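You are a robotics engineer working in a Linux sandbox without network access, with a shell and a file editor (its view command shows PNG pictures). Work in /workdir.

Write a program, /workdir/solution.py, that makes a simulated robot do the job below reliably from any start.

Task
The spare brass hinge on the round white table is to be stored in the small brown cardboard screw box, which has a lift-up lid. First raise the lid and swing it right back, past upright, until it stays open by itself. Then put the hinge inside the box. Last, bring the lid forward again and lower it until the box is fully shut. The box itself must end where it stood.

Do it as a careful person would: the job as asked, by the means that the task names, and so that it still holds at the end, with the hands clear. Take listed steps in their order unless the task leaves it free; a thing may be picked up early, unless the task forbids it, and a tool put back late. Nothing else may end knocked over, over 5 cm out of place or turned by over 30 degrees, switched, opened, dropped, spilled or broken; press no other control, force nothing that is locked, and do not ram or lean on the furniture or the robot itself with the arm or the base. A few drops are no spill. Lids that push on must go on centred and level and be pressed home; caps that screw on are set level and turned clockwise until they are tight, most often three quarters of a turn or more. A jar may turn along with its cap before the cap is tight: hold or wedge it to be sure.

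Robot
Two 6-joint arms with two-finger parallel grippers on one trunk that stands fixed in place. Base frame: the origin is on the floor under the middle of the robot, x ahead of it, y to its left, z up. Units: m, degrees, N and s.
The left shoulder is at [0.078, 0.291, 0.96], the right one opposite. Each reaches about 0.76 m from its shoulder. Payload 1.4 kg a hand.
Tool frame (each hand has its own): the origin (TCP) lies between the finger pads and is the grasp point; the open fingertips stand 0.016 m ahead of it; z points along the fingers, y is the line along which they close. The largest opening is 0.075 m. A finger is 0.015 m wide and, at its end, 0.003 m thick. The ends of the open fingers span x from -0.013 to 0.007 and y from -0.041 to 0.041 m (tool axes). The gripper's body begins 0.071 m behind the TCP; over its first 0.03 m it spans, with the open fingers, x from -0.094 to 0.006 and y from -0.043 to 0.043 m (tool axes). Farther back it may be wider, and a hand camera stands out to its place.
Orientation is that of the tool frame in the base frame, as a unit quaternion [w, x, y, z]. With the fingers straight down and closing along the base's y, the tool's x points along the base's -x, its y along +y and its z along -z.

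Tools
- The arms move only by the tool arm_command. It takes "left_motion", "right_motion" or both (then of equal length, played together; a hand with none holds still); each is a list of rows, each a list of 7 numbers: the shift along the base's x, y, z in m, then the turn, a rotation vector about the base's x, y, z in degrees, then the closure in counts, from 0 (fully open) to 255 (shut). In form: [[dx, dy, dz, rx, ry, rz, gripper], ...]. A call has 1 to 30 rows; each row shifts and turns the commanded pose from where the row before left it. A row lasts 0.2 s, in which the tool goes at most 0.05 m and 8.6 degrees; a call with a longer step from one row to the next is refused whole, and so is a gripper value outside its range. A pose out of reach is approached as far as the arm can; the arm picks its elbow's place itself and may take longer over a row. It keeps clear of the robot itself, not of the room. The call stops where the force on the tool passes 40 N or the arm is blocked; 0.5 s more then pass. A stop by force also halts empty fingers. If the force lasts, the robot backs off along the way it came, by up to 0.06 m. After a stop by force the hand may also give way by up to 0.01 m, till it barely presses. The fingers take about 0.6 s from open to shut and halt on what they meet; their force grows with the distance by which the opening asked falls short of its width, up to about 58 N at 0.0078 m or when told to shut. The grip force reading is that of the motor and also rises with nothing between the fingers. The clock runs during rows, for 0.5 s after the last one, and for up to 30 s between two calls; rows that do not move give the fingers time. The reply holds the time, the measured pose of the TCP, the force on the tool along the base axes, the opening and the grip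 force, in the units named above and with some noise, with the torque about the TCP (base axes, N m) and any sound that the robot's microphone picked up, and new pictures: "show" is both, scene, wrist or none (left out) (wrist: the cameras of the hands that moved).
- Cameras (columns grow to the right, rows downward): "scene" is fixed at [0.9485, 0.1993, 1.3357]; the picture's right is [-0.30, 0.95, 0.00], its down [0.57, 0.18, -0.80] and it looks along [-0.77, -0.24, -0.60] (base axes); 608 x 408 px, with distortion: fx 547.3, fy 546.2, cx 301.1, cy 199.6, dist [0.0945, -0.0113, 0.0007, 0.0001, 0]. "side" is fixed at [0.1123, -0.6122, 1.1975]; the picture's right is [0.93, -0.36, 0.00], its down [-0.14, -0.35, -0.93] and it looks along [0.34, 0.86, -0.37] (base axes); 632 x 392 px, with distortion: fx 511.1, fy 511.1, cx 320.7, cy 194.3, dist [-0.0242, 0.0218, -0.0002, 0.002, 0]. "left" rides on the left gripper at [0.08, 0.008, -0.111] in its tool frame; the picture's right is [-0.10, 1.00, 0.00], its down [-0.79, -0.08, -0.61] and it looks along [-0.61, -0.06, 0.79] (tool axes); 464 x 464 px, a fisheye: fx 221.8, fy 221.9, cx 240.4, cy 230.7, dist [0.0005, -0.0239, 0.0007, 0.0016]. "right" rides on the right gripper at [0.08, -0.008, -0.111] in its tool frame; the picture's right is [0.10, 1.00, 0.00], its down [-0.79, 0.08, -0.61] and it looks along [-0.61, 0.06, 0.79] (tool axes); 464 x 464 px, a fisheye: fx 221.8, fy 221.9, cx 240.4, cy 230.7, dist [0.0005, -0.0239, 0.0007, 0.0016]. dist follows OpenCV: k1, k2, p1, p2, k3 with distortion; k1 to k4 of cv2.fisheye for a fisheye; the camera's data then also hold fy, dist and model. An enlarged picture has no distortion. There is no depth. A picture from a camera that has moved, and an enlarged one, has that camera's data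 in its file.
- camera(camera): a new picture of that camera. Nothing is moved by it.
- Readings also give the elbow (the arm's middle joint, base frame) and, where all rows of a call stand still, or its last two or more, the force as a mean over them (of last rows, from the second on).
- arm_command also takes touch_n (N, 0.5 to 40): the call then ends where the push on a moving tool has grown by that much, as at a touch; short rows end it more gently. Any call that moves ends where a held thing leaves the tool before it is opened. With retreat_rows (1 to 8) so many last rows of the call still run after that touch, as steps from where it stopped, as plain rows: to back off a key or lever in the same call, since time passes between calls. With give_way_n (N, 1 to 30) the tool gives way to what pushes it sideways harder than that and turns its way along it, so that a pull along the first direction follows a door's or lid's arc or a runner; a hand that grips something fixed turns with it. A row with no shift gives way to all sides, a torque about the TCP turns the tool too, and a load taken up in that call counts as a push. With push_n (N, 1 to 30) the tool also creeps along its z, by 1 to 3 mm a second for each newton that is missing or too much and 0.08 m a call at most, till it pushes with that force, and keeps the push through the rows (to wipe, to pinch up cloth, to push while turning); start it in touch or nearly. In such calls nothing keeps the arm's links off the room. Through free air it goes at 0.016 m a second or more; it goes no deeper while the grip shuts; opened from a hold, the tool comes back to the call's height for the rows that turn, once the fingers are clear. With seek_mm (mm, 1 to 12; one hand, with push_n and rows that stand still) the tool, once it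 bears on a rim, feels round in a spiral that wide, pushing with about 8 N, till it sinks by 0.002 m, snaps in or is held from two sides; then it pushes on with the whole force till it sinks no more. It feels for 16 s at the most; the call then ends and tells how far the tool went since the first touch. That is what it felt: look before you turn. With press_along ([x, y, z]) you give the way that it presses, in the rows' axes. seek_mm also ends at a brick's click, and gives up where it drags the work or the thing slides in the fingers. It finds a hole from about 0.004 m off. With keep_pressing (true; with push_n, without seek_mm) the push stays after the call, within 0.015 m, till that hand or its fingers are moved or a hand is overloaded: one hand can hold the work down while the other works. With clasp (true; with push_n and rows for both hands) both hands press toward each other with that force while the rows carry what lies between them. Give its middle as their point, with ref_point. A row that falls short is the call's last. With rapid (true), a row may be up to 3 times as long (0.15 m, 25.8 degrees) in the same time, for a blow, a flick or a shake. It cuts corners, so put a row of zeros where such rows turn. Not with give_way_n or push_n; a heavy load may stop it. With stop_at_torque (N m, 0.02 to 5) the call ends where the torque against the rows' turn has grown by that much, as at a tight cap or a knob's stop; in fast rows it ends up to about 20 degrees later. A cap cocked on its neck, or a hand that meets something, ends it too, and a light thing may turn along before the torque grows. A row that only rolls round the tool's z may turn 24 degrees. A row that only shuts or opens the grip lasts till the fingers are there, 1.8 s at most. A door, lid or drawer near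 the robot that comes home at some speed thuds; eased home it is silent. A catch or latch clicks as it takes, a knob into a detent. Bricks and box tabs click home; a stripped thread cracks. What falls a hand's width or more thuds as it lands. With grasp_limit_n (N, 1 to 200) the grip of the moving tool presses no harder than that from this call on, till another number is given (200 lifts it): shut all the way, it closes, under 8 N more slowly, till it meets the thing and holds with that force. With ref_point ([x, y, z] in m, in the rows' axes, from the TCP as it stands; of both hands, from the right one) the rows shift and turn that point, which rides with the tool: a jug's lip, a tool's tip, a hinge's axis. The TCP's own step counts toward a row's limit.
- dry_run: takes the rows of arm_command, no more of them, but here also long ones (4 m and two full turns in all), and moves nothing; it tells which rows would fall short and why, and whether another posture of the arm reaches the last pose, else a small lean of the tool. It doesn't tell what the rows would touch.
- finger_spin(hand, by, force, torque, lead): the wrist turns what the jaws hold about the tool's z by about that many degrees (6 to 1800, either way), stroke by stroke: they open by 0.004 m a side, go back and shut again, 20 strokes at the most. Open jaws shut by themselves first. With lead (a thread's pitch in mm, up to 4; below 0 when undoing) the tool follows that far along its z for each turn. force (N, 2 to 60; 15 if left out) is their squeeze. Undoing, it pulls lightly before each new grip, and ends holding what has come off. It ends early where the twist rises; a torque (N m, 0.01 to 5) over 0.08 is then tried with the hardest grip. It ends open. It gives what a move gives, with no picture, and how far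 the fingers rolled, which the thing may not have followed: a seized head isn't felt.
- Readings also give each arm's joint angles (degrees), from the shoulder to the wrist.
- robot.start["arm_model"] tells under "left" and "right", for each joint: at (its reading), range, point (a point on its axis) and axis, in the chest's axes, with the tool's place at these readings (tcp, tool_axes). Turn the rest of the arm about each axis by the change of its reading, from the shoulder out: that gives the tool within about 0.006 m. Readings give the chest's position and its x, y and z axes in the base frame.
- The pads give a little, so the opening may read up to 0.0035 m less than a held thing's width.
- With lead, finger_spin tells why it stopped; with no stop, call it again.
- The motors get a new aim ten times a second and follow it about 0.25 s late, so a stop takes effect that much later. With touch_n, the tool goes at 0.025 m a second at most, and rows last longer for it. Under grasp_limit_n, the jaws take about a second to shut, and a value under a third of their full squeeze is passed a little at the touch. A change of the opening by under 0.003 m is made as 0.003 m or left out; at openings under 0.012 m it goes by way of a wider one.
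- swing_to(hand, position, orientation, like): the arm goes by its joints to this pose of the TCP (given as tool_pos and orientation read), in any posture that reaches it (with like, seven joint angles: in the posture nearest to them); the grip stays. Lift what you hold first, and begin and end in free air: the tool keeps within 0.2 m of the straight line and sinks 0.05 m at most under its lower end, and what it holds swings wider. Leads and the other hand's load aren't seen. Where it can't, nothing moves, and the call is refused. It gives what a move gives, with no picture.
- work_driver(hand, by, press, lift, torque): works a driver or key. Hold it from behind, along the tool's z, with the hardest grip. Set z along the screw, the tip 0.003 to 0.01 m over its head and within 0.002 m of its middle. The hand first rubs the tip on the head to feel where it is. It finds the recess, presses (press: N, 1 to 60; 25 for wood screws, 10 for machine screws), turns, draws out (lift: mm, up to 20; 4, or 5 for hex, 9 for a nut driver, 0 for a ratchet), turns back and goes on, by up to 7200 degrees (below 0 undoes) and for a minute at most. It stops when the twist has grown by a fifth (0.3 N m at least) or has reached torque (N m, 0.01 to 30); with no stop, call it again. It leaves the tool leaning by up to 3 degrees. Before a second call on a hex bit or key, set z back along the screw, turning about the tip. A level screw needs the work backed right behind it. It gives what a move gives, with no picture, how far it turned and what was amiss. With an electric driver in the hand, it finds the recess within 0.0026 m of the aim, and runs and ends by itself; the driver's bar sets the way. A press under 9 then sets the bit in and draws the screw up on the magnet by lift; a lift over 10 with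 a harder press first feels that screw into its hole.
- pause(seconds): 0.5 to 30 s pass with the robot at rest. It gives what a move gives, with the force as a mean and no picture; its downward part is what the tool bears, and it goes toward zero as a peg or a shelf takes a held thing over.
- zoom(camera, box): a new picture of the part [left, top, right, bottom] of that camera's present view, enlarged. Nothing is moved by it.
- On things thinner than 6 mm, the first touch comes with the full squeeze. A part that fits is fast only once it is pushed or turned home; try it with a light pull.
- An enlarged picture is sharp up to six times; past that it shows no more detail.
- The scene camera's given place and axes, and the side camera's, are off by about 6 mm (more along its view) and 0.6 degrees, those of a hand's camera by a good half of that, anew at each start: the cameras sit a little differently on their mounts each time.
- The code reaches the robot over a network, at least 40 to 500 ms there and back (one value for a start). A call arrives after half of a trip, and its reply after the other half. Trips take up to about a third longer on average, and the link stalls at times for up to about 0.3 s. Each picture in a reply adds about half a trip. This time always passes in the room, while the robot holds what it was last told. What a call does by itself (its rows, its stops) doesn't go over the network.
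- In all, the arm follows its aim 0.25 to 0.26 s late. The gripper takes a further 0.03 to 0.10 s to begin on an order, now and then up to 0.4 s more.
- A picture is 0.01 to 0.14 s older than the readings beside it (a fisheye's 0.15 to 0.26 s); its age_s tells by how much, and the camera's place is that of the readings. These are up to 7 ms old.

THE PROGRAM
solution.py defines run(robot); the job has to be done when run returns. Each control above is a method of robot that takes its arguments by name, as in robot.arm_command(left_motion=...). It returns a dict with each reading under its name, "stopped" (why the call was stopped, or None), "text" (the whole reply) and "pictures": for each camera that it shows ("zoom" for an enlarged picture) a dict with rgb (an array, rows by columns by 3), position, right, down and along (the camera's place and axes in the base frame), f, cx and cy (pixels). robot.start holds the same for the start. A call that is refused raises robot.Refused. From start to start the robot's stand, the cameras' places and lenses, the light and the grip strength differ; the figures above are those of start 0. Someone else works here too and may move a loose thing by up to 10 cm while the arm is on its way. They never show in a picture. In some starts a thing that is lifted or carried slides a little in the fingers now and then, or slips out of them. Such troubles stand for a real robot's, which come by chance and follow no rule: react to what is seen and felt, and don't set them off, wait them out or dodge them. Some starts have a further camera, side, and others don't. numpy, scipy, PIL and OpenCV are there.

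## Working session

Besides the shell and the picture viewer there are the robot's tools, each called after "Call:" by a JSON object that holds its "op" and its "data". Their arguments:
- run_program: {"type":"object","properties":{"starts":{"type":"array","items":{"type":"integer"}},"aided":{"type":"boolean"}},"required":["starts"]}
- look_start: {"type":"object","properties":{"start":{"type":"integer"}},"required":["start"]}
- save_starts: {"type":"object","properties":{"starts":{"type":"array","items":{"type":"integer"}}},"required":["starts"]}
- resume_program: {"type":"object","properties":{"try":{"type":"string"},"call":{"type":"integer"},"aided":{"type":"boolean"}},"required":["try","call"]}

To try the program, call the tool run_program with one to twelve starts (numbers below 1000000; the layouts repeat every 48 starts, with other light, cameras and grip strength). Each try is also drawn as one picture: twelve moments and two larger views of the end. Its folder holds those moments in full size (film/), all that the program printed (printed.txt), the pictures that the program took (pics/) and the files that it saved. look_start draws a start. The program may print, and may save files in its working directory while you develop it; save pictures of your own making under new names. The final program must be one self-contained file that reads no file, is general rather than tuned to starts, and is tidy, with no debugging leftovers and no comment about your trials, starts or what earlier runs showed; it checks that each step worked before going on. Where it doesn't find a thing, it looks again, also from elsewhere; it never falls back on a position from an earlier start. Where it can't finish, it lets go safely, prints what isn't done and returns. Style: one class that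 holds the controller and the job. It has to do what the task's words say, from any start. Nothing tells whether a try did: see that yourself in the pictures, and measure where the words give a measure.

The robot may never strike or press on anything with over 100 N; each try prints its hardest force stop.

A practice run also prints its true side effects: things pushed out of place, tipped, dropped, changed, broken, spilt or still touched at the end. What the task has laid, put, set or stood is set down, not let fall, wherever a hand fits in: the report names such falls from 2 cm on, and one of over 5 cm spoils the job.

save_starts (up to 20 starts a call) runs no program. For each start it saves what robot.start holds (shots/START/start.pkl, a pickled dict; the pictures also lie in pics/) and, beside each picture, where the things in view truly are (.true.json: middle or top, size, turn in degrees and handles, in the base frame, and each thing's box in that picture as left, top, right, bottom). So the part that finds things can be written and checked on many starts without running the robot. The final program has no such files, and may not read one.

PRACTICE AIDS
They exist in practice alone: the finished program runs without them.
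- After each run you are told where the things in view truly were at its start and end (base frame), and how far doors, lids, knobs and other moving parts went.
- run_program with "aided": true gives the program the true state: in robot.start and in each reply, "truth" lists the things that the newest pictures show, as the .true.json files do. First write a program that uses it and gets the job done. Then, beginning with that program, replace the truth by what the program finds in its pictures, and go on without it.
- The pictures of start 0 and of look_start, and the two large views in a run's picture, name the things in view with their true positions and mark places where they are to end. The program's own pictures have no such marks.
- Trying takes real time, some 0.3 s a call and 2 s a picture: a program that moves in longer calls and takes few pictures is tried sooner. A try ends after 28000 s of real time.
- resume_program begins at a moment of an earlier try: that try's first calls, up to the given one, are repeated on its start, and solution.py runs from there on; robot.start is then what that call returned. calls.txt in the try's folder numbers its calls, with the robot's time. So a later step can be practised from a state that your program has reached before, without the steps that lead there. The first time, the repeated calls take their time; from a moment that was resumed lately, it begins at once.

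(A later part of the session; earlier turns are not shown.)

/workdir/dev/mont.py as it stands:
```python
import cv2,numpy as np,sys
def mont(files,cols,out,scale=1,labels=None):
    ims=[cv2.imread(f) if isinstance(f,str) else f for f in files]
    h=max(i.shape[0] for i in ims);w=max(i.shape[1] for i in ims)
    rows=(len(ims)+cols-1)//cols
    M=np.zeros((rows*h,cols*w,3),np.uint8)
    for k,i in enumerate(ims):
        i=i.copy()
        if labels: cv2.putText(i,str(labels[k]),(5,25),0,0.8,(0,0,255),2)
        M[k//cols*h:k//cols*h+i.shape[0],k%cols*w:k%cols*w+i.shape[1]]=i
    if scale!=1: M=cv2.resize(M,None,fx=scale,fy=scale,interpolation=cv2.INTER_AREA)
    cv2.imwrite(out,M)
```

```bash
cd /workdir; sed -n 330,660p dev/sol.py
```

```text
    """Controller of both arms and their cameras, and the job itself."""

    def __init__(self, robot):
        self.robot = robot
        self.state = robot.start
        self.lenses = robot.start['pictures']
        self.fixed_cameras = [name for name in self.lenses if name not in SIDES]
        self.arms = {hand: self.describe_arm(hand) for hand in SIDES}
        self.box = self.home = self.witness = self.hinge = self.transfer = None
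        self.lid, self.lid_touched = 0.0, False

    # ---- Kinematics, in the frame of the arms' readings

    def describe_arm(self, hand):
        model = self.state['arm_model'][hand]
        chest = frame(self.state['chest position'], np.transpose(self.state['chest axes']))
        axes = np.array(model['axis'])[JOINTS] @ chest[:3, :3].T
        limits = np.array(model['range'], float)[JOINTS]
        limits[2, 0] = STRAIGHT_ELBOW
        tool = chest @ frame(model['tcp'], np.transpose(model['tool_axes']))
        return SimpleNamespace(
            rest=np.array(model['at'])[JOINTS], limits=limits, axes=axes / norm(axes, axis=1, keepdims=True),
            points=apply(chest, model['point'])[JOINTS], tool=frame(tool[:3, 3], turn(*turn_vector(tool))),
            aim=self.reading(hand), gap=FULL_GAP, offset=np.zeros(3), twist=np.eye(3), calibrated=False,
            mount=inv(self.reading(hand)) @ camera_pose(self.lenses[hand]), mount_error=np.zeros(3))

    def reading(self, hand):
        rotation = Rotation.from_quat(np.roll(self.state[f'{hand}_orientation'], -1))
        return frame(self.state[f'{hand}_tool_pos'], rotation.as_matrix())

    def forward(self, hand, angles):
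        """Tool pose at these joint angles, and its Jacobian."""
        arm = self.arms[hand]
        link, axes, points = np.eye(4), [], []
        for axis, point, angle in zip(arm.axes, arm.points, angles - arm.rest):
            axes.append(link[:3, :3] @ axis)
            points.append(apply(link, point))
            rotation = turn(*axis * angle)
            link = link @ frame(point - rotation @ point, rotation)
        pose = link @ arm.tool
        return pose, np.hstack([np.cross(axes, pose[:3, 3] - points), 0.3 * np.array(axes)]).T

    def solve(self, hand, pose, seed=None):
        """Joint angles for a pose, and how far they keep from their limits (negative: out of reach)."""
        angles = np.array(self.state[f'{hand}_joint angles'])[JOINTS] if seed is None else seed
        for _ in range(40):
            reached, jacobian = self.forward(hand, angles)
            error = np.r_[pose[:3, 3] - reached[:3, 3], 0.3 * np.radians(turn_vector(pose @ inv(reached)))]
            if norm(error) < 2e-5:
                break
            change = np.degrees(np.linalg.solve(jacobian.T @ jacobian + 1e-4 * np.eye(6), jacobian.T @ error))
            angles = (angles + change * min(1, 20 / abs(change).max()) + 180) % 360 - 180
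        low, high = self.arms[hand].limits.T
        return angles, min(*(angles - low), *(high - angles)) if norm(error) < 1e-3 else -90

    def margin(self, hand, *poses):
        """The least room that any joint has left in these true poses."""
        return min(self.solve(hand, self.as_read(hand, pose), self.arms[hand].rest)[1] for pose in poses)

    # ---- Motion; poses are true ones, that is, corrected by the hand's last look

    def tool(self, hand):
        arm, pose = self.arms[hand], self.reading(hand)
        return frame(pose[:3, 3] + arm.offset, arm.twist @ pose[:3, :3])

    def as_read(self, hand, pose):
        arm = self.arms[hand]
        return frame(pose[:3, 3] - arm.offset, arm.twist.T @ pose[:3, :3])

    def send(self, hand, aims, rest=1):
        """Command the arm through these aims; a stop on the way raises RuntimeError."""
        arm = self.arms[hand]
        closure = round(255 * (1 - arm.gap / FULL_GAP))
        rows = []
        for aim in aims:
            row = step_between(arm.aim, aim)
            count = 1 + int(max(norm(row[:3]) / 0.045, norm(row[3:]) / 8))
            rows += [[*(row / count).tolist(), closure]] * count
            arm.aim = aim
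        rows += [[0, 0, 0, 0, 0, 0, closure]] * rest
        for first in range(0, len(rows), 30):
            self.state = self.robot.arm_command(**{f'{hand}_motion': rows[first:first + 30]})
            if self.state['stopped'] or any('out of reach' in key for key in self.state):
                arm.aim = self.reading(hand)
                raise RuntimeError(f"the {hand} arm stopped: {self.state['stopped'] or 'out of reach'}")

    def route(self, hand, poses, step):
        """Aims along straight lines through the poses, which lead each joint by its friction."""
        here = self.reading(hand)
        angles = self.solve(hand, here)[0]
        lead = self.solve(hand, self.arms[hand].aim, angles)[0] - angles
        aims = []
        for pose in poses:
            goal, first = self.as_read(hand, pose), angles
            last, room = self.solve(hand, goal, first)
            if room < -OVERREACH:
                raise RuntimeError(f'a pose is beyond the reach of the {hand} arm')
            count = 1 + int(max(apart(goal, here)[0] / step, abs(last - first).max() / 6))
            for part in np.arange(1, count + 1) / count:
                seed = first + part * (last - first)
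                between = frame((here + part * (goal - here))[:3, 3], self.forward(hand, seed)[0][:3, :3])
                change = self.solve(hand, between, seed)[0] - angles
                lead = np.clip(lead + 2 * change, -JOINT_LAG, JOINT_LAG)
                angles = angles + change
                aims.append(self.forward(hand, angles + lead)[0])
            here = goal
        return aims

    def follow(self, hand, poses, step=0.025):
        self.send(hand, self.route(hand, poses, step))

    def choose(self, plans):
        """The best rated plan whose poses keep the arm off the robot's body, if possible with room to spare."""
        ranked = sorted((plan for plan in plans if plan.room > 0), key=lambda plan: -plan.rating)
        for spare, plan in itertools.product((0.02, 0), ranked[:10]):
            with suppress(RuntimeError, self.robot.Refused):
                aims = self.route(plan.hand, [shift(x=-spare) @ pose for pose in plan.poses], 0.05)
                aims = [self.arms[plan.hand].aim, *aims[::-1][::1 + len(aims) // 30][::-1]]
                rows = [[*step_between(a, b).tolist(), 0] for a, b in zip(aims, aims[1:])]
                if 'fall short' not in ' '.join(self.robot.dry_run(**{f'{plan.hand}_motion': rows})):
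                    return plan
        return None

    def settle(self, hand, pose, step=0.01):
        """Go to a pose, and correct what the readings show to be left."""
        aim = pose
        for _ in range(4):
            self.follow(hand, [aim], step)
            error = (pose - self.tool(hand))[:3, 3]
            if norm(error) < 0.003:
                return
            aim = frame(0.6 * error) @ aim

    def lower(self, hand, pose):
        """Sink to a pose in short steps, steering by shoulder and wrist; False if something bears the tool.

        The elbow is left alone: nearly straight, it follows small corrections only by jerks.
        """
        steering, heights = [0, 1, 3], []
        patience = round(12 * norm((pose[:3, 3] - self.arms[hand].points[1])[:2]))  # steps that friction may hold
        for _ in range(50):
            error = (pose - self.tool(hand))[:3, 3]
            if error[2] > -0.0015:
                return True
            sinking = norm(error[:2]) < 0.0025
            if sinking:
                heights.append(-error[2])
                if len(heights) > patience and heights[-1 - patience] - heights[-1] < 0.002:
                    break
            step = np.r_[np.clip(0.7 * error[:2], -0.003, 0.003), -0.003 if sinking else -0.0007]
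            angles = self.solve(hand, self.arms[hand].aim)[0]
            angles[steering] += np.degrees(np.linalg.solve(self.forward(hand, angles)[1][:3, steering], step))
            self.send(hand, [self.forward(hand, angles)[0]])
        return False

    def grip(self, hand, gap):
        self.arms[hand].gap = gap
        self.send(hand, [], rest=6)

    def holding(self, hand):
        return self.arms[hand].gap == 0 and self.state[f'{hand}_finger_gap'] > 0.002

    def raised(self, hand, pose, lift):
        """A pose lifted by this much, or by as much of it as the arm can reach."""
        while lift > 0 and self.margin(hand, shift(z=lift) @ pose) < 0:
            lift -= 0.01
        return shift(z=max(lift, 0)) @ pose

    def rise(self, hand, height=0.16):
        """Lift the hand straight up to this height over the table."""
        lift = self.box[2, 3] + height - self.tool(hand)[2, 3] if self.box is not None else 0
        if lift > 0.015:
            self.follow(hand, [self.raised(hand, self.tool(hand), lift)], 0.015)

    def withdraw(self, hand):
        """Draw a hand that is down at the work back along its fingers, and up."""
        if self.box is not None and self.tool(hand)[2, 3] < self.box[2, 3] + 0.14:
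            self.follow(hand, [self.tool(hand) @ shift(z=-0.055)], 0.008)
            self.rise(hand)

    def park(self, hand):
        """Take the hand up and to its own side, clear of the work and of the cameras' view."""
        pose = frame(self.arms[hand].points[1] + [0.2, SIDES[hand] * 0.06, 0.04], DOWN)
        if apart(self.tool(hand), pose)[0] > 0.04:
            with suppress(RuntimeError):
                self.rise(hand)
            self.follow(hand, [pose])

    # ---- Seeing

    def eye(self, camera):
        """True pose of a camera."""
        if camera not in SIDES:
            return camera_pose(self.lenses[camera])
        arm = self.arms[camera]
        return self.tool(camera) @ frame(arm.mount_error) @ arm.mount

    def view_of(self, camera, picture):
        pose = camera_pose(picture)
        if camera in SIDES:
            pose = self.tool(camera) @ frame(self.arms[camera].mount_error) @ inv(self.reading(camera)) @ pose
        return analyse(picture, pose)

    def enlarge(self, camera, spots, border):
        """An enlarged view round these pixels, or None if they lie outside the camera's picture."""
        lens = self.lenses[camera]
        low, high = spots.min(0), spots.max(0)
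        room = min((high - low).max() * (0.5 + border), 0.63 * lens['f'])
        low, high = (np.clip((low + high) / 2 + way * room, 0, lens['rgb'].shape[1::-1]) for way in (-1, 1))
        centre = np.array([lens['cx'], lens['cy']])
        extent = np.maximum(centre - low, high - centre)
        extent *= min(1, WIDEST_ZOOM * lens['f'] / norm(extent))
        low, high = (np.clip(corner, centre - extent, centre + extent).astype(int) for corner in (low, high))
        if (high - low).min() < max(room, 12):
            return None
        reply = self.robot.zoom(camera=camera, box=[*low.tolist(), *high.tolist()])
        return self.view_of(camera, reply['pictures']['zoom'])

    def come_to_rest(self):
        self.state = self.robot.pause(seconds=0.5)

    def aim_at(self, camera, pose, points, border):
        return self.enlarge(camera, project(self.lenses[camera], apply(inv(self.eye(camera)) @ pose, points)), border)

    def calibrate(self, hand, spot):
        """Measure where the hand's camera really sits, from the fingertips seen against the table."""
        arm = self.arms[hand]
        if arm.calibrated:
            return
        arm.gap = FULL_GAP
        tips = np.array([TIP_CORNER * [1, -1, 1], TIP_CORNER])
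        toward_shoulder = (arm.points[1] - spot) * [1, 1, 0]
        heading = turn_between(-toward_shoulder, np.array([1.0, 0, 0])).T
        for back, aside in itertools.product((0.05, 0.09, 0.01), (0, 0.04, -0.04)):
            pose = frame(spot + heading @ [-back, aside * SIDES[hand], 0.15], heading @ DOWN)
            if self.margin(hand, pose) < 5:
                continue
            self.follow(hand, [pose])
            self.come_to_rest()
            view = self.aim_at(hand, self.tool(hand), tips, 0.22)
            found = fingertip_pixels(view.picture, pixels(view, self.tool(hand), tips))
            if found is None:
                continue
            eye = inv(self.tool(hand)) @ view.pose
            lines = [eye[:3, :3] @ sight_line(view.picture, pixel) for pixel in found]
            across = [np.eye(3) - np.outer(line, line) for line in lines]
            misses = np.concatenate([plane @ (tip - eye[:3, 3]) for plane, tip in zip(across, tips)])
            error = np.linalg.lstsq(np.vstack(across), misses, rcond=None)[0]
            if norm(np.vstack(across) @ error - misses) < 0.0007 and norm(error) < 0.022:
                arm.mount_error, arm.calibrated = error, True
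                return
        raise RuntimeError(f'the {hand} camera did not show its fingertips clearly')

    def correct(self, hand, seen, true):
        """Correct an arm's readings so that a thing seen at one pose lies at its true one."""
        arm, tool = self.arms[hand], true @ inv(seen) @ self.tool(hand)
        arm.offset = tool[:3, 3] - self.reading(hand)[:3, 3]
        arm.twist = tool[:3, :3] @ self.reading(hand)[:3, :3].T

    def search(self, shape, choices, heights, beside_box=False):
        """Look everywhere for a thing that stands between two heights; gives the camera that saw it and the fit.

        Choices are guesses at the shape's own angles.
        """
        for camera in self.viewpoints():
            self.come_to_rest()
            box = beside_box and self.track(camera, box_shape, self.box, [(self.lid,)])
            hidden = (box.pose, box_shape(*box.angles)) if box else (None, [])
            whole = self.view_of(camera, self.robot.camera(camera=camera)['pictures'][camera])
            lean = 4 if camera in SIDES else 0.7
            spread = [lean, lean, 15, 30, 30, 30] + [10] * len(choices[0])
            fits = []
            for patch in blobs(blacked_out(whole, *hidden), 5)[:6]:
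                view = self.enlarge(camera, patch[:, 0], 0.3)
                view = view and blacked_out(view, *hidden)
                for hull in sorted(blobs(view, 15), key=cv2.contourArea)[-1:] if view else ():
                    guesses = [(pose, angles) for angles in choices for pose in blob_poses(view, hull, shape(*angles))]
                    fits.append(best_fit(view, shape, guesses, spread, 20))
            fits = [fit for fit in fits if fit and fit.share > CLEAR_SHARE and fit.purity > 0.7
                    and fit.pose[2, 2] > 0.98 and heights[0] < fit.pose[2, 3] < heights[1]]
            if fits:
                return camera, max(fits, key=lambda fit: fit.share * fit.purity)
        return None, None

    def track(self, camera, shape, pose, choices=((),), stray=(4, 20), hidden=None):
        """Look for a thing near a pose, which may be off by about stray (degrees, millimetres)."""
        self.come_to_rest()
        corners = np.concatenate([solid for angles in choices for solid in shape(*angles)])
        view = self.aim_at(camera, pose, corners, 0.1 + stray[1] / 100)
        if view is None:
            return None
        if hidden:
            view = blacked_out(view, *hidden)
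        reach = 2 * int(stray[1] / 1000 * view.picture['f'] / norm(pose[:3, 3] - view.pose[:3, 3]) + 1)
        spread = [stray[0]] * 3 + [stray[1]] * 3 + [20] * len(choices[0])
        fit = best_fit(view, shape, [(pose, angles) for angles in choices], spread, reach)
        return fit if fit and fit.share > 0.35 and fit.purity > 0.65 else None

    def viewpoints(self):
        """The cameras to search with: with the arms out of the way, then from elsewhere."""
        for hand in SIDES:
            self.park(hand)
        yield from [*self.fixed_cameras, *SIDES]
        for hand, side in SIDES.items():
            for ahead, inward in ((0.25, 0.12), (0.33, 0.2), (0.35, 0.0)):
                with suppress(RuntimeError):
                    self.follow(hand, [frame(self.arms[hand].points[1] + [ahead, -side * inward, -0.05], DOWN)])
                yield hand
            self.park(hand)

    def find_box(self):
        """Measure the box near its last place by the fixed camera that found it, or else search for it."""
        lids = [(lid,) for lid in (LID_ANGLES if self.lid_touched else [0])]
        fit = self.witness in self.fixed_cameras and self.track(self.witness, box_shape, self.box, lids, (2, 20))
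        if not fit or fit.share < CLEAR_SHARE:
            self.witness, fit = self.search(box_shape, lids, self.state['chest position'][2] - WORK_DEPTHS)
            if not fit:
                raise RuntimeError('the box was not found')
            self.home = levelled(fit.pose)
        self.box, self.lid = self.on_table(fit.pose), fit.angles[0]

    def on_table(self, pose):
        return shift(z=self.home[2, 3] - pose[2, 3]) @ levelled(pose)

    def find_hinge(self):
        fit = self.search(hinge_shape, [()], self.box[2, 3] + TABLE_DOUBT, beside_box=True)[1]
        if not fit:
            raise RuntimeError('the hinge was not found')
        self.hinge = self.on_table(fit.pose)

    def see_box(self, hand, lids=None, stray=(4, 20), hidden=None):
```

```bash
cd /workdir; sed -n 660,1000p dev/sol.py; cat dev/dbg.py; cat dev/m23.py; cat dev/res.py
```

```text
    def see_box(self, hand, lids=None, stray=(4, 20), hidden=None):
        """Correct a hand by a look at the box, and measure the lid's angle."""
        fit = self.track(hand, box_shape, self.box, [(lid,) for lid in lids or [self.lid]], stray, hidden)
        if not fit:
            raise RuntimeError('the box was not seen where it was expected')
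        self.correct(hand, fit.pose, self.box)
        self.lid = fit.angles[0]

    def see_hinge(self, hand, stray=(4, 20)):
        """Follow the hinge by a look from a hand, and correct that hand's height and tilt by it."""
        fit = self.track(hand, hinge_shape, self.hinge, stray=stray, hidden=(self.box, box_shape(self.lid)))
        if not fit or fit.pose[2, 2] < 0.98 or apart(fit.pose, self.hinge)[1] > 3 * stray[0]:
            raise RuntimeError('the hinge no longer lay where it had been seen')
        self.hinge = self.on_table(fit.pose)
        self.correct(hand, fit.pose, self.hinge)

    def hinge_in_box(self, plan):
        """Look into the box from above for a broad patch of brass; the screws there are narrow."""
        hand = plan.hand
        self.rise(hand)
        self.follow(hand, [self.raised(hand, self.box @ shift(z=0.08) @ plan.bed @ plan.grasp, 0.04)])
        self.see_box(hand)
        view = self.aim_at(hand, self.box, box_shape(0)[0], 0.1)
        x, y = np.meshgrid(np.arange(-28, 29), np.arange(-48, 49))
        floor = np.column_stack([x.ravel() / 1000, y.ravel() / 1000, np.full(x.size, SCREWS_TOP)])
        spots = pixels(view, self.box, floor).T[::-1]
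        brown, bright = (map_coordinates(layer, spots, order=1).reshape(x.shape) for layer in (view.brown, view.bright))
        brass = ((brown > 0.5) | (bright > 0.8)).astype(np.uint8)
        return cv2.morphologyEx(brass, cv2.MORPH_OPEN, np.ones((9, 9), np.uint8)).mean() > BRASS_SHARE

    # ---- The lid

    def finger_pose(self, plan, angle, opening, out=0.0):
        """Pose of the open hand whose lower finger, coming from one end of the box, touches the lid.

        It opens the lid from under the flap and shuts it by the lid's own outer face.
        """
        side = SIDES[plan.hand]
        lean = np.interp(angle, (60, 150), plan.leans)
        rotation = turn(z=side * np.interp(angle, (60, 150), (5, 0))) @ turn(x=-side * lean) @ DOWN
        edge = [TIP_HALF_WIDTH if opening else -TIP_HALF_WIDTH, side * FULL_GAP / 2, TIP_AHEAD]
        radius = np.interp(angle, (0, 30), (0.0775, 0.073)) if opening else 0.054
        touch = LID_PIVOT + turn(y=-angle) @ [radius, side * (0.042 + out), 0]
        return self.box @ frame(touch - rotation @ edge, rotation)

    def plan_stroke(self, first, last, opening):
        """Choose the hand, and how flat it lies in front of and behind the box."""
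        plans = [SimpleNamespace(hand=hand, leans=leans) for hand in SIDES for leans in LEANS]
        for plan in plans:
            clear = last - 15 if opening else last + 20
            plan.poses = [shift(z=0.03) @ self.finger_pose(plan, first, opening, 0.07),
                          *(self.finger_pose(plan, angle, opening, out) for angle, out in (
                              (first, 0.04), (first, 0), (80, 0), (last, 0), (clear, 0), (clear, 0.06))),
                          self.finger_pose(SimpleNamespace(hand=plan.hand, leans=(40, 40)), 60, True, 0.07)]
            plan.room = self.margin(plan.hand, *plan.poses)
            plan.rating = min(plan.room, 6) + sum(plan.leans) / 20 + plan.room / 100
        plan = self.choose(plans)
        if plan is None:
            raise RuntimeError('the lid was out of reach')
        return plan

    def swing_lid(self, opening):
        """One stroke of the lid from its present angle to wide open or shut, measured afterwards."""
        lead, last = (-10, LID_BACK) if opening else (24, -2)
        plan = self.plan_stroke(self.lid + lead, last, opening)
        hand = plan.hand
        self.arms[hand].gap = FULL_GAP
        self.calibrate(hand, apply(self.box, (0, SIDES[hand] * 0.19, 0)))
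        self.follow(hand, [self.raised(hand, plan.poses[0], 0.05), plan.poses[0]])
        self.see_box(hand)
        first = lead + (self.lid if self.lid_touched else 0)
        self.settle(hand, self.finger_pose(plan, first, opening, 0.04))
        self.see_box(hand, stray=(2, 8))
        self.settle(hand, self.finger_pose(plan, first, opening, 0.025))
        self.lid_touched = True
        self.follow(hand, [self.finger_pose(plan, first, opening)], 0.005)
        arc = np.linspace(first, last, 2 + int(abs(last - first) / 4))[1:]
        self.follow(hand, [self.finger_pose(plan, angle, opening) for angle in arc])
        self.follow(hand, plan.poses[-3:-1], 0.01)
        self.follow(hand, plan.poses[-1:])
        self.see_box(hand, LID_ANGLES)
        if self.lid < LID_OPEN if opening else self.lid > LID_SHUT:
            raise RuntimeError(f'the lid stood at {self.lid:.0f} degrees')

    # ---- The hinge

    def clearance(self, pose):
        """How far the hand in this pose keeps from the box and its open lid."""
        x, y, z = apply(inv(self.box) @ pose, HAND_BULK).T
        top = BOX_HEIGHT + np.maximum(LID_PIVOT[0] - x, 0) * np.tan(np.radians(180 - LID_OPEN))
        back = LID_PIVOT[0] - LID_LENGTH - FLAP_LENGTH
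        return np.max([abs(y) - BOX_HALF_LENGTH, x - BOX_HALF_WIDTH, back - x, z - top], 0).min()

    def plan_transfer(self):
        """Choose the hand, its pose on the knuckle (hinge frame) and the hinge's pose in the box."""
        plans = []
        for hand, heading, pitch in itertools.product(SIDES, (0, 180), (0, 10, -10, 20, 30)):
            rotation = turn(z=heading) @ turn(y=-pitch) @ DOWN
            grasp = frame(LEAF * UP - rotation @ [0.005 * np.sign(pitch), 0, TIP_AHEAD], rotation)
            at_hinge = [shift(z=lift) @ self.hinge @ grasp for lift in (0.08, 0, 0.08)]
            reach = min(self.margin(hand, *at_hinge[:2]), 1000 * self.clearance(at_hinge[1]))
            for way, roll in itertools.product((90, -90), (ENTRY_ROLL, -ENTRY_ROLL)) if reach > 0 else ():
                bed = frame(rotation=turn(y=-roll) @ turn(z=way))
                at_box = [shift(z=lift) @ self.box @ bed @ grasp for lift in (0.09, 0.02)]
                room = min(reach, self.margin(hand, *at_box))
                plans.append(SimpleNamespace(hand=hand, grasp=grasp, bed=bed, poses=at_hinge + at_box, room=room,
                                             rating=min(room, 12) + min(room, 40) / 50 - abs(pitch) / 5))
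        return self.choose(plans)

    def plan_pull(self, hand):
        """Poses in which a leaning fingertip comes down on the hinge and draws it toward the shoulder."""
        heading = turn_between(np.array([1.0, 0, 0]), (self.hinge[:3, 3] - self.arms[hand].points[1]) * [1, 1, 0])
        rotation = heading @ turn(y=-35) @ DOWN
        touch = self.hinge[:3, 3] + LEAF * UP - rotation @ [TIP_HALF_WIDTH, 0, TIP_AHEAD]
        poses = [frame(touch + heading @ [beyond, 0, height], rotation) for beyond, height in (
            (0.015, 0.06), (0.015, 0.025), (0.015, -0.006), (0.01, -0.003), (-0.05, -0.003), (-0.05, 0.05))]
        return SimpleNamespace(hand=hand, poses=poses, room=self.margin(hand, *poses),
                               rating=min(map(self.clearance, poses)))

    def draw_hinge_near(self):
        """Pull in a hinge that is too far off, or too close to the box, to be grasped."""
        plan = self.choose(map(self.plan_pull, SIDES))
        if plan is None or plan.rating < 0.005:
            raise RuntimeError('the hinge was out of reach')
        hand = plan.hand
        self.calibrate(hand, plan.poses[-1][:3, 3] - [0, 0, 0.07])
        self.arms[hand].gap = PULL_GAP
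        for stage in (0, 1):
            self.follow(hand, [self.plan_pull(hand).poses[stage]], 0.015)
            self.see_hinge(hand)
        poses = self.plan_pull(hand).poses
        self.lower(hand, poses[2])
        self.follow(hand, poses[3:], 0.005)

    def see_grasp(self, plan):
        """Measure how the hinge sits in the hand."""
        fit = self.track(plan.hand, hinge_shape, self.tool(plan.hand) @ inv(plan.held), stray=(3, 6))
        if not self.holding(plan.hand):
            raise RuntimeError('the hand was empty')
        if not fit:
            raise RuntimeError('the hinge did not sit well in the hand')
        plan.held = inv(fit.pose) @ self.tool(plan.hand)

    def pick_hinge(self, plan):
        hand = plan.hand
        self.arms[hand].gap = PICK_GAP
        self.follow(hand, [self.raised(hand, shift(z=0.08) @ self.hinge @ plan.grasp, 0.02)])
        for height, stray in ((0.05, (4, 20)), (0.02, (2, 8))):
            self.see_hinge(hand, stray)
            self.follow(hand, [shift(z=height) @ self.hinge @ plan.grasp], 0.01)
        self.see_hinge(hand, (2, 8))
        self.lower(hand, shift(z=-0.006) @ self.hinge @ plan.grasp)
        self.grip(hand, 0)
        plan.held, plan.source = plan.grasp, self.reading(hand)
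        self.transfer = plan
        self.follow(hand, [shift(z=0.04) @ self.hinge @ plan.grasp], 0.008)
        self.see_grasp(plan)

    def put_hinge(self, plan):
        """The hinge is almost as wide as the box, so it goes in tilted, low edge first."""
        hand = plan.hand

        def over_box(height, toward_high_edge=0.0, along=0.0):
            return self.box @ shift(-toward_high_edge * np.sign(plan.bed[0, 2]), along, height) @ plan.bed @ plan.held

        droop = HINGE_HALF_WIDTH * abs(plan.bed[0, 2])
        clear = BOX_HEIGHT + droop
        self.arms[hand].offset, self.arms[hand].twist = plan.correction
        beside = 0.12 * np.sign(apply(inv(self.box), self.tool(hand)[:3, 3])[1])
        self.follow(hand, [shift(z=0.075) @ self.hinge @ plan.grasp, over_box(clear + 0.03, along=beside)], 0.015)
        self.see_grasp(plan)
        for height, stray in ((0.032, (2, 10)), (0.018, (1.5, 5))):
            self.follow(hand, [over_box(clear + height, 0.003)], 0.01)
            self.see_box(hand, None, stray, (self.tool(hand) @ inv(plan.held), hinge_shape()))
        for height, offset in ((BOX_HEIGHT + 0.002, 0.003), (BOX_HEIGHT - droop - 0.006, -0.002)):
            if not self.lower(hand, over_box(height, offset)):
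                raise RuntimeError("the hinge caught on the box's rim")
        self.lower(hand, over_box(SCREWS_TOP + droop, 0.001))
        self.grip(hand, RELEASE_GAP)
        self.withdraw(hand)

    def store_hinge(self):
        if self.transfer and self.hinge_in_box(self.transfer):
            return
        self.find_hinge()
        plan = self.plan_transfer()
        if plan is None:
            self.draw_hinge_near()
            raise RuntimeError('the hinge could not be grasped where it lay, and was pulled nearer')
        self.calibrate(plan.hand, self.hinge[:3, 3])
        self.hinge_in_box(plan)
        plan.correction = self.arms[plan.hand].offset, self.arms[plan.hand].twist
        self.pick_hinge(plan)
        self.put_hinge(plan)
        if not self.hinge_in_box(plan):
            raise RuntimeError('the hinge was not seen in the box')

    # ---- The box's place

    def plan_push(self, side, depth):
        """Choose how two fingertips push the wall that faces this way and lies so far from the box's middle."""
        plans = []
        for hand, (facing, pitch), roll in itertools.product(SIDES, ((1, 0), (1, 25), (-1, 30)), (0, 20, -20)):
            rotation = turn(x=roll) @ turn(y=pitch) @ turn(z=90 - 90 * facing) @ DOWN
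            touch = frame([depth, 0, 0.03] - rotation @ [facing * TIP_HALF_WIDTH, 0, TIP_AHEAD], rotation)
            poses = [box @ frame(rotation=turn(z=side)) @ shift(gap, 0, lift) @ touch for box, gap, lift in (
                (self.box, 0.02, 0.07), (self.box, 0.02, 0), (self.home, 0, 0), (self.home, 0.015, 0),
                (self.home, 0.015, 0.07))]
            room = self.margin(hand, *poses)
            plans.append(SimpleNamespace(hand=hand, poses=poses, room=room, rating=min(room, 15) - abs(roll) / 5))
        plan = self.choose(plans)
        if plan is None:
            raise RuntimeError('the wall of the box was out of reach')
        return plan

    def push_box(self, plan):
        hand = plan.hand
        self.calibrate(hand, apply(self.box, (0, SIDES[hand] * 0.19, 0)))
        self.arms[hand].gap = PUSH_GAP
        self.follow(hand, [self.raised(hand, plan.poses[0], 0.05), plan.poses[0]])
        self.see_box(hand)
        self.settle(hand, plan.poses[0])
        if self.lower(hand, plan.poses[1]):
            self.follow(hand, plan.poses[2:], 0.004)

    def restore_box(self):
        """Check that the box stands where it stood, and push it back if it has been nudged away."""
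        x, y, _ = apply(inv(self.home), self.box[:3, 3])
        if max(abs(y), -x) > BOX_DRIFT:
            wall = (90 * np.sign(y), BOX_HALF_LENGTH) if abs(y) > -x else (180, BOX_HALF_WIDTH)
            self.push_box(self.plan_push(*wall))
            raise RuntimeError('the box had been nudged and was pushed back')
        if np.hypot(x, y) > BOX_ASTRAY:
            raise RuntimeError('the box stood too far forward')

    # ---- The job

    def let_go(self):
        """Lay a hinge that is still held back where it was taken, and draw both hands away."""
        self.come_to_rest()
        for hand, arm in self.arms.items():
            if self.holding(hand):
                source = frame(self.transfer.source[:3, 3] + arm.offset, arm.twist @ self.transfer.source[:3, :3])
                self.rise(hand, 0.11)
                self.follow(hand, [shift(z=0.08) @ source, shift(z=0.02) @ source], 0.015)
                self.lower(hand, source)
            if arm.gap == 0:
                self.grip(hand, RELEASE_GAP)
            with suppress(RuntimeError):
                self.withdraw(hand)
            self.park(hand)

    def persist(self, step):
        """Try a step, each time from parked hands and a new look at the box, until it has worked."""
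        for _ in range(ATTEMPTS):
            try:
                self.let_go()
                self.find_box()
                step()
                return True
            except (RuntimeError, self.robot.Refused) as mishap:
                print(f'Setback: {mishap}.')
        return False

    def run(self):
        steps = [('opening the lid', lambda: self.swing_lid(opening=True)),
                 ('putting the hinge into the box', self.store_hinge),
                 ('shutting the lid', lambda: self.swing_lid(opening=False)),
                 ('leaving the box where it stood', self.restore_box)]
        while steps and self.persist(steps[0][1]):
            steps.pop(0)
        if steps:
            with suppress(RuntimeError, self.robot.Refused):
                self.let_go()
        print('Not done: ' + ', '.join(name for name, _ in steps) if steps else 'The hinge is in the shut box.')


def run(robot):
    HingeJob(robot).run()


# ======== development wrapper ========
import pickle, traceback, time
np.set_printoptions(suppress=True, linewidth=200, precision=1)
LOG = []
VERB = open('verbose.txt', 'w'); _print = print
def print(*a, **k):
    k.pop('file', None); _print(*a, file=VERB, flush=True)
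    if not str(a[0]).startswith(('   ', 'CAL', 'PLAN', 'HELD', 'BOX', 'HINGE', '  TRUE')): _print(*a)
_best_fit = best_fit
def best_fit(view, shape, guesses, spread, reach):
    fit = _best_fit(view, shape, guesses, spread, reach)
    LOG.append(dict(picture={k: (cv2.imencode('.png', v)[1] if k == 'rgb' else v) for k, v in view.picture.items()}, pose=view.pose, shape=shape.__name__, guesses=guesses, spread=spread, reach=reach, fit=fit and vars(fit), tag=JOB.stack[:]))
    if fit: print('   fit#%d %s n=%d share %.2f purity %.2f' % (len(LOG) - 1, shape.__name__[:-6], fit.count, fit.share, fit.purity), fit.angles)
    return fit
class Dbg(HingeJob):
    stack = []
    def truth(s, tag=''):
        if 'truth' not in s.robot.start: return
        T = {}
        for c in s.fixed_cameras:
            for t in s.robot.camera(camera=c)['truth']: T.setdefault(t['name'], t)
            if 'hinge' in T and 'brown screw box' in T: break
        g = lambda n, *k: [T[n].get(x) for x in k] if n in T else None
        print('  TRUE', tag, 'lid', g('screw box lid', 'now'), g('screw box flap', 'now'), 'box', g('brown screw box', 'centre', 'yaw', 'tilt'), 'hinge', g('hinge', 'centre', 'yaw', 'tilt'))
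    def correct(s, hand, seen, true):
        a = s.tool(hand); super().correct(hand, seen, true); b = s.tool(hand)
        print('   corr', hand, s.box[:3, :3].T @ (b - a)[:3, 3] * 1000, s.box[:3, :3].T @ turn_vector(b @ inv(a)), 'tot', s.arms[hand].offset * 1000, turn_vector(s.arms[hand].twist))
    def follow(s, hand, poses, step=0.025):
        try: super().follow(hand, poses, step)
        finally:
            B = s.box if s.box is not None else np.eye(4); t = s.tool(hand); q = s.solve(hand, s.reading(hand))[0]
            print('   go %s t=%.0f' % (hand[0], s.state['time_s']), apply(inv(B), poses[-1][:3, 3]) * 1000, 'err', B[:3, :3].T @ (t - poses[-1])[:3, 3] * 1000, B[:3, :3].T @ turn_vector(t @ inv(poses[-1])), 'lag', np.round(s.solve(hand, s.arms[hand].aim, q)[0] - q, 1), 'Fz', s.state[hand + '_wrist_force'][2], 'gap', s.state[hand + '_finger_gap'])
    def lower(s, hand, pose):
        out = []; send = s.send
        def spy(*a, **k):
            try: send(*a, **k)
            finally: out.append('%.1f,%.0f,%.0f' % tuple(s.box[:3, :3].T @ (s.tool(hand) - pose)[:3, 3] * 1000))
        s.send = spy
        try: r = super().lower(hand, pose)
        finally: del s.send; print('   low', ' '.join(out), 'Fz', s.state[hand + '_wrist_force'][2])
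        return r
    def aim_at(s, *a):
        v = super().aim_at(*a); s.lastview = v; return v
    def keep(s, tag):
        v = s.lastview
        LOG.append(dict(picture={k: (cv2.imencode('.png', x)[1] if k == 'rgb' else x) for k, x in v.picture.items()}, pose=v.pose, shape='box_shape', fit=None, box=s.box, tag=[tag])); print('   keep#%d' % (len(LOG) - 1))
    def choose(s, plans):
        dr = s.robot.dry_run; n = []
        class R:
            Refused = s.robot.Refused
            def dry_run(self, **k):
                r = dr(**k); n.append(r['text'][:110]); return r
        robot, s.robot = s.robot, R()
        try: return super().choose(plans)
        finally: s.robot = robot; print('   dry', len(n), n[:3])
EMPTY = False
def _wrap(name, show):
    f = getattr(Dbg, name)
    def g(s, *a, **k):
        s.stack.append(name)
        try:
            r = f(s, *a, **k); show(s, r, *a, **k); return r
        except RuntimeError as e:
            print('   FAIL', name, e); raise
        finally: s.stack.pop()
    setattr(Dbg, name, g)
def _p(T): return '%s yaw %.1f' % (np.round(T[:3, 3], 3).tolist(), np.degrees(np.arctan2(T[1, 0], T[0, 0])))
def _g(G): return '%s %s' % (G[:3, 3] * 1000, turn_vector(G[:3, :3] @ DOWN))
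_wrap('find_box', lambda s, r: print('BOX', _p(s.box), round(s.lid, 1), s.witness, 'off', np.round(apart(s.box, s.home) * [1000, 1], 1)))
_wrap('find_hinge', lambda s, r, *a, **k: print('HINGE', _p(s.hinge)))
_wrap('calibrate', lambda s, r, h, *a: print('CAL', h, s.arms[h].mount_error * 1000))
_wrap('plan_stroke', lambda s, r, *a: print('STROKE', r.hand, r.leans, round(r.room)))
_wrap('plan_transfer', lambda s, r: print('PLAN', r and (r.hand, _g(r.grasp), turn_vector(r.bed), round(r.room))))
_wrap('swing_lid', lambda s, r, *a, **k: (print('LID', round(s.lid, 1)), s.truth()))
_wrap('see_grasp', lambda s, r, p: print('HELD', _g(p.held), s.state[p.hand + '_finger_gap']))
_wrap('pick_hinge', lambda s, r, *a: s.truth('picked'))
_wrap('put_hinge', lambda s, r, p, *a: s.truth('put'))
_wrap('hinge_in_box', lambda s, r, p: (print('   BRASS', r), s.keep('inside' if s.transfer else 'empty')))
_wrap('let_go', lambda s, r: s.box is not None and s.truth('let go'))
_wrap('plan_push', lambda s, r, *a: print('PUSH', a[0], r.hand, turn_vector(inv(s.box) @ r.poses[0] @ frame(rotation=DOWN)), round(r.room)))
_wrap('draw_hinge_near', lambda s, r: s.truth('drawn'))
def run(robot):
    global JOB
    JOB = Dbg(robot)
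    try: MAIN(JOB)
    except Exception: print(traceback.format_exc()[-500:])
    pickle.dump(LOG, open('log.pkl', 'wb'))
def MAIN(j): j.run()
import os
def MAIN(j):
    n = int(os.getcwd().split('start')[-1]) if 'start' in os.getcwd() else int(abs(j.state['left_tool_pos'][0]) * 1e4)
    along = ALONG[n % len(ALONG)]
    sg, done = j.see_grasp, []
    def see_grasp(plan):
        sg(plan)
        if 'put_hinge' in j.stack and not done:
            done.append(1); h = plan.hand
            side = np.sign(apply(inv(j.box), j.tool(h)[:3, 3])[1])
            j.follow(h, [j.box @ shift(0, side * along, 0.089) @ plan.bed @ plan.held], 0.01)
            j.grip(h, 0.013); j.grip(h, 0)
            j.come_to_rest()
            T = {t['name']: t for c in j.fixed_cameras + [h] for t in j.robot.camera(camera=c)['truth']}
            print('DROP', along, T.get('hinge', {}).get('centre'), T.get('hinge', {}).get('yaw'), T.get('hinge', {}).get('tilt'))
            raise RuntimeError('dropped')
    j.see_grasp = see_grasp
    j.run()
ALONG = [0.09, 0.075, 0.062, 0.05, 0.038, 0.025]

def run(robot):
    global JOB
    class Proxy:
        start = dict(pickle.load(open('/workdir/shots/%d/start.pkl' % START, 'rb')), truth=[])
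        def __getattr__(s, k): return getattr(robot, k)
    JOB = Dbg(Proxy())
    JOB.come_to_rest()
    for h in SIDES: JOB.arms[h].aim = JOB.reading(h)
    try: MAIN(JOB)
    except Exception: print(traceback.format_exc()[-500:])
    pickle.dump(LOG, open('log.pkl', 'wb'))
```

```bash
cd /workdir; cp dev/sol.py dev/sol_v3.py; cat dev/sol.py dev/dbg.py dev/m23.py > solution.py; ls runs | tail -5; cat dev/show.py
```

```text
033_start34
033_start35
034_start30
034_start31
034_start34
import sys,pickle,glob;sys.path.insert(0,'dev')
exec(open('dev/sol.py').read())
from mont import mont
np.set_printoptions(suppress=True,linewidth=200,precision=1)
def load(run):
    L=pickle.load(open(glob.glob(f'runs/{run}*/log.pkl')[0] if '_' not in run else f'runs/{run}/log.pkl','rb'))
    for l in L: l['picture']['rgb']=cv2.imdecode(l['picture']['rgb'],1)
    return L
def drawfit(l,fit=None):
    v=analyse(l['picture'],l['pose']); im=np.clip(v.image[...,::-1]*190,0,255).astype(np.uint8).copy(); fit=fit or l['fit']
    if fit:
        S=[pixels(v,fit['pose'],s) for s in globals()[l['shape']](*fit['angles'])]
        w,n=outline(S); P=w@np.concatenate(S); d,ok=find_edges(v,P,n,4)
        for p,dd,o in zip(P,d,ok): cv2.circle(im,tuple(np.round(p).astype(int)),1,(255,0,0) if not o else (0,255,0) if abs(dd)<1.2 else (0,0,255),-1)
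    return im
if __name__=='__main__':
    ims=[];lab=[]
    for a in sys.argv[3:]:
        run,idx=a.split(':'); L=load(run)
        for i in idx.split(','): ims.append(drawfit(L[int(i)])); lab.append(run.split('start')[-1]+'#'+i)
    mont(ims,int(sys.argv[1]),'pics/m0.png',float(sys.argv[2]),lab)
```

Call:
{"op": "run_program", "data": {"starts": [0,1,2,3], "aided": true}}

```text
start 0: the program ran to its end; ended at 387 s after 362 calls; force stops 0; side effects: none; picture: runs/035_start0/film.png
truly, at the start (base frame, m): screw box lid middle [0.458, 0.069, 0.771], turned to -0.0 degrees (shut 0.0, open 150.0); hinge middle [0.52, -0.076, 0.723], turned 90.0 degrees; brown screw box middle [0.46, 0.07, 0.745], turned 120.0 degrees; screw box flap middle [0.496, 0.091, 0.77], turned to 4.0 degrees (shut 90.0, open 0.0)
truly, at the end (base frame, m): screw box lid middle [0.399, 0.047, 0.788], turned to 148.2 degrees (shut 0.0, open 150.0); hinge middle [0.488, -0.014, 0.723], turned -151.0 degrees; brown screw box middle [0.453, 0.078, 0.745], turned 121.0 degrees; corner block middle [0.13, -0.645, 0.822], turned 98.0 degrees; screw box flap middle [0.367, 0.028, 0.811], turned to 0.6 degrees (shut 90.0, open 0.0); short rail middle [0.41, -0.65, 0.81], turned -179.0 degrees; wood screw middle [0.419, 0.087, 0.727], turned -58.0 degrees; wood screw middle [0.438, 0.095, 0.727], turned -61.0 degrees; long rail middle [0.565, -0.531, 0.83], turned 180.0 degrees; wood screw middle [0.429, 0.09, 0.727], turned 121.0 degrees; corner block middle [0.055, -0.65, 0.822], turned 85.0 degrees; long rail middle [0.58, -0.528, 0.81], turned -180.0 degrees; wood screw middle [0.448, 0.039, 0.727], turned -60.0 degrees; wood screw middle [0.466,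 0.047, 0.727], turned -61.0 degrees; wood screw middle [0.456, 0.044, 0.727], turned 121.0 degrees
truly, parts that move: screw box lid turns from 0 (shut) to 150 (open) degrees: -0 at the start, -0 to 148.2 on the way, 148.2 at the end; screw box flap turns from 90 (shut) to 0 (open) degrees: 4 at the start, 0.6 to 4 on the way, 0.6 at the end
STROKE left (70, 68) 21
LID 148.2
DROP 0.09 [0.488, -0.014, 0.723] -151.0 0
Setback: dropped.
Setback: the hinge was out of reach.
Setback: the hinge was out of reach.
Setback: the hinge was out of reach.
Setback: the hinge was out of reach.
Setback: the hinge was out of reach.
Setback: the hinge was out of reach.
Setback: the hinge was out of reach.
Setback: the hinge was out of reach.
Setback: the hinge was out of reach.
Setback: the hinge was out of reach.
Setback: the hinge was out of reach.
Setback: the hinge was out of reach.
Setback: the hinge was out of reach.
Setback: the hinge was out of reach.
Not done: putting the hinge into the box, shutting the lid, leaving the box where it stood

start 1: the program ran to its end; ended at 345 s after 252 calls; force stops 0; side effects: none; picture: runs/035_start1/film.png
truly, at the start (base frame, m): screw box lid middle [0.372, -0.204, 0.771], turned to -0.0 degrees (shut 0.0, open 150.0); hinge middle [0.314, -0.351, 0.723], turned 45.0 degrees; brown screw box middle [0.375, -0.205, 0.745], turned 75.0 degrees; screw box flap middle [0.415, -0.216, 0.77], turned to 4.0 degrees (shut 90.0, open 0.0)
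truly, at the end (base frame, m): screw box lid middle [0.369, -0.194, 0.771], turned to -0.0 degrees (shut 0.0, open 150.0); hinge middle [0.359, -0.19, 0.735], turned 166.0 degrees; brown screw box middle [0.372, -0.195, 0.745], turned 76.0 degrees; screw box flap middle [0.412, -0.205, 0.771], turned to 2.3 degrees (shut 90.0, open 0.0)
truly, parts that move: screw box lid turns from 0 (shut) to 150 (open) degrees: -0 at the start, -0 to 144.2 on the way, -0 at the end; screw box flap turns from 90 (shut) to 0 (open) degrees: 4 at the start, 2 to 4 on the way, 2.3 at the end
STROKE left (70, 68) 23
LID 144.8
Setback: the right arm stopped: stopped in row 6 (right hand): the held thing left the tool; the commanded pose is now the measured one.
DROP 0.075 [0.331, -0.284, 0.723] 163.0 0
Setback: dropped.
STROKE left (70, 68) 17
LID -0.6
The hinge is in the shut box.

start 2: the program ran to its end; ended at 353 s after 279 calls; force stops 0; side effects: none; picture: runs/035_start2/film.png
truly, at the start (base frame, m): screw box lid middle [0.358, 0.019, 0.771], turned to -0.0 degrees (shut 0.0, open 150.0); hinge middle [0.42, -0.126, 0.723], turned 90.0 degrees; brown screw box middle [0.36, 0.02, 0.745], turned 120.0 degrees; screw box flap middle [0.396, 0.041, 0.77], turned to 4.0 degrees (shut 90.0, open 0.0)
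truly, at the end (base frame, m): screw box lid middle [0.354, 0.023, 0.771], turned to -0.0 degrees (shut 0.0, open 150.0); hinge middle [0.345, 0.017, 0.735], turned -149.0 degrees; brown screw box middle [0.356, 0.025, 0.745], turned 121.0 degrees; long rail middle [0.465, -0.581, 0.83], turned 180.0 degrees; long rail middle [0.48, -0.578, 0.81], turned -180.0 degrees; screw box flap middle [0.391, 0.046, 0.771], turned to 1.4 degrees (shut 90.0, open 0.0); short rail middle [0.31, -0.7, 0.81], turned -179.0 degrees
truly, parts that move: screw box lid turns from 0 (shut) to 150 (open) degrees: -0 at the start, -0 to 150 on the way, -0 at the end; screw box flap turns from 90 (shut) to 0 (open) degrees: 4 at the start, 0.3 to 4 on the way, 1.4 at the end
STROKE left (62, 50) 7
LID 150.6
Setback: the hinge no longer lay where it had been seen.
DROP 0.062 [0.404, -0.064, 0.723] -148.0 0
Setback: dropped.
Setback: the right arm stopped: stopped in row 6 (right hand): the held thing left the tool; the commanded pose is now the measured one.
STROKE right (62, 50) 10
LID -0.2
The hinge is in the shut box.

start 3: the program ran to its end; ended at 320 s after 178 calls; force stops 0; side effects: none; picture: runs/035_start3/film.png
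truly, at the start (base frame, m): screw box lid middle [0.408, 0.069, 0.771], turned to -0.0 degrees (shut 0.0, open 150.0); hinge middle [0.47, -0.076, 0.723], turned 90.0 degrees; brown screw box middle [0.41, 0.07, 0.745], turned 120.0 degrees; screw box flap middle [0.446, 0.091, 0.77], turned to 4.0 degrees (shut 90.0, open 0.0)
truly, at the end (base frame, m): screw box lid middle [0.412, 0.068, 0.771], turned to 0.2 degrees (shut 0.0, open 150.0); hinge middle [0.411, 0.048, 0.735], turned -150.0 degrees; brown screw box middle [0.414, 0.069, 0.745], turned 120.0 degrees; long rail middle [0.515, -0.531, 0.83], turned 180.0 degrees; long rail middle [0.53, -0.528, 0.81], turned -180.0 degrees; short rail middle [0.36, -0.65, 0.81], turned -179.0 degrees; wood screw middle [0.41, 0.107, 0.727], turned -60.0 degrees; screw box flap middle [0.45, 0.09, 0.771], turned to 1.8 degrees (shut 90.0, open 0.0); wood screw middle [0.393, 0.097, 0.727], turned -61.0 degrees; wood screw middle [0.375, 0.086, 0.727], turned -59.0 degrees; corner block middle [0.08, -0.645, 0.822], turned 98.0 degrees; wood screw middle [0.423, 0.105, 0.727], turned 121.0 degrees; wood screw middle [0.388, 0.085, 0.726], turned 120.0 degrees
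truly, parts that move: screw box lid turns from 0 (shut) to 150 (open) degrees: -0 at the start, -0 to 147.6 on the way, 0.2 at the end; screw box flap turns from 90 (shut) to 0 (open) degrees: 4 at the start, 0.2 to 4 on the way, 1.8 at the end
STROKE left (70, 62) 6
LID 148.2
DROP 0.05 [0.412, 0.04, 0.754] -146.0 34
Setback: dropped.
STROKE left (62, 50) 7
Setback: the lid stood at 18 degrees.
STROKE left (70, 68) 12
LID -0.3
PUSH -90.0 right [ 15.7 -15.7 -89. ] 25
Setback: the box had been nudged and was pushed back.
The hinge is in the shut box.
```

```bash
cd /workdir; cat dev/b2.py; cat dev/r7.py; grep -v "^   " runs/035_start3/verbose.txt | cut -c1-200 | tail -32
```

```text
exec(open('dev/sol.py').read())
import pickle,time
np.set_printoptions(suppress=True,linewidth=200,precision=1)
def job(n): return HingeJob(SimpleNamespace(start=pickle.load(open(f'shots/{n}/start.pkl','rb'))))
if __name__=='__main__':
    j=job(3); B=frame((.41,.07,.72),turn(z=30))
    print(j.arms['right'].rest,j.arms['right'].axes[5],j.arms['right'].tool[:3,2])
    for y in(90,-90): print(y,j.solve('right',B@shift(z=.12)@frame(rotation=turn(z=y)@DOWN)))
    rng=np.random.default_rng(0);bad=0;t=time.time();N=0
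    for n in range(10):
        j=job(n)
        for h in SIDES:
            for k in range(40):
                q=rng.uniform([-40,10,25,-80,35,-115],[70,70,170,85,145,115]); P=j.forward(h,q)[0]
                if P[2,2]>-.3: continue
                a,m=j.solve(h,P); N+=1
                if abs(a-q).max()>1: bad+=1; bad<6 and print(h,q,a,m)
    print(bad,N,(time.time()-t)/N)
import sys;sys.path.insert(0,'dev')
from b2 import *
HingeJob.choose=lambda s,plans: max((p for p in plans if p.room>0),key=lambda p:p.rating,default=None)
for n,(b,f) in enumerate([((.46,.07),30),((.375,-.205),-15),((.36,.02),30),((.41,.07),30)]):
    j=job(n); j.box=j.home=frame((*b,.72),turn(z=f)); out=[]
    for side,depth in((90,.058),(-90,.058),(180,.035)):
        try: P=j.plan_push(side,depth); out.append((side,P.hand,round(P.room),np.round((inv(j.box)@P.poses[0])[:3,2],1).tolist()))
        except RuntimeError: out.append((side,None))
    print(n,out); out=[]
    for (x,y,yaw) in((0,-.097,90),(0,-.105,90),(0,-.115,90),(0,-.09,0),(0.02,-.105,60),(-.03,-.105,120),(.075,-.04,90),(-.07,-.11,0)):
        j.hinge=j.box@frame((x,y,0),turn(z=yaw)); P=j.plan_transfer()
        if P is None: Q=j.choose(map(j.plan_pull,SIDES))
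        out.append('X pull %s'%(Q and (Q.hand[0],round(Q.rating*1000)),) if P is None else '%s%d r%d c%d'%(P.hand[0],round(np.degrees(np.arccos(-P.grasp[2,2]))),P.room,1000*j.clearance(P.poses[1])))
    print('  ',' | '.join(out))
  TRUE  lid [147.3] [0.3] box [[0.408, 0.069, 0.745], 121.0, 0] hinge [[0.47, -0.076, 0.723], 90.0, 0]
  TRUE let go lid [147.3] [0.3] box [[0.408, 0.069, 0.745], 121.0, 0] hinge [[0.47, -0.076, 0.723], 90.0, 0]
BOX [0.4, 0.062, 0.706] yaw 31.5 145.9 scene off [2.6 1.2]
HINGE [0.47, -0.094, 0.706] yaw 0.3
PLAN ('right', '[ 0.  0. 18.] [0. 0. 0.]', array([-11.8, -11.8,  89.4]), 21)
CAL right [-3.6 -4.   8.7]
HELD [ 1.1  1.2 19.5] [-2.5  2.3  0. ] 0.0056
  TRUE picked lid [147.3] [0.3] box [[0.408, 0.069, 0.745], 121.0, 0] hinge [[0.467, -0.08, 0.754], 90.0, 1]
HELD [-0.2  0.7 19. ] [1.6 3.4 0.1] 0.0056
DROP 0.05 [0.412, 0.04, 0.754] -146.0 34
Setback: dropped.
  TRUE let go lid [147.6] [0.3] box [[0.41, 0.068, 0.745], 123.0, 0] hinge [[0.412, 0.04, 0.754], -146.0, 34]
BOX [0.402, 0.062, 0.706] yaw 32.8 146.3 scene off [2.  2.5]
  TRUE let go lid [147.6] [0.3] box [[0.41, 0.068, 0.745], 123.0, 0] hinge [[0.412, 0.04, 0.754], -146.0, 34]
BOX [0.402, 0.062, 0.706] yaw 32.9 146.3 scene off [2.  2.6]
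STROKE left (62, 50) 7
CAL left [-0.7 -2.2 -3.3]
Setback: the lid stood at 18 degrees.
  TRUE let go lid [18.2] [1.6] box [[0.42, 0.061, 0.745], 122.0, 0] hinge [[0.42, 0.036, 0.753], -148.0, 31]
BOX [0.421, 0.056, 0.706] yaw 32.1 52.9 scene off [19.9  1.8]
STROKE left (70, 68) 12
CAL left [-0.7 -2.2 -3.3]
LID -0.3
  TRUE  lid [-0.0] [1.7] box [[0.421, 0.06, 0.745], 121.0, 0] hinge [[0.418, 0.039, 0.735], -149.0, 0]
  TRUE let go lid [-0.0] [1.7] box [[0.421, 0.06, 0.745], 121.0, 0] hinge [[0.418, 0.039, 0.735], -149.0, 0]
BOX [0.416, 0.055, 0.706] yaw 31.5 -1.3 scene off [16.6  1.2]
PUSH -90.0 right [ 15.7 -15.7 -89. ] 25
CAL right [-3.6 -4.   8.7]
Setback: the box had been nudged and was pushed back.
  TRUE let go lid [0.2] [1.8] box [[0.414, 0.069, 0.745], 120.0, 0] hinge [[0.411, 0.048, 0.735], -150.0, 0]
BOX [0.409, 0.063, 0.706] yaw 30.1 -0.9 scene off [6.3 0.2]
The hinge is in the shut box.
```

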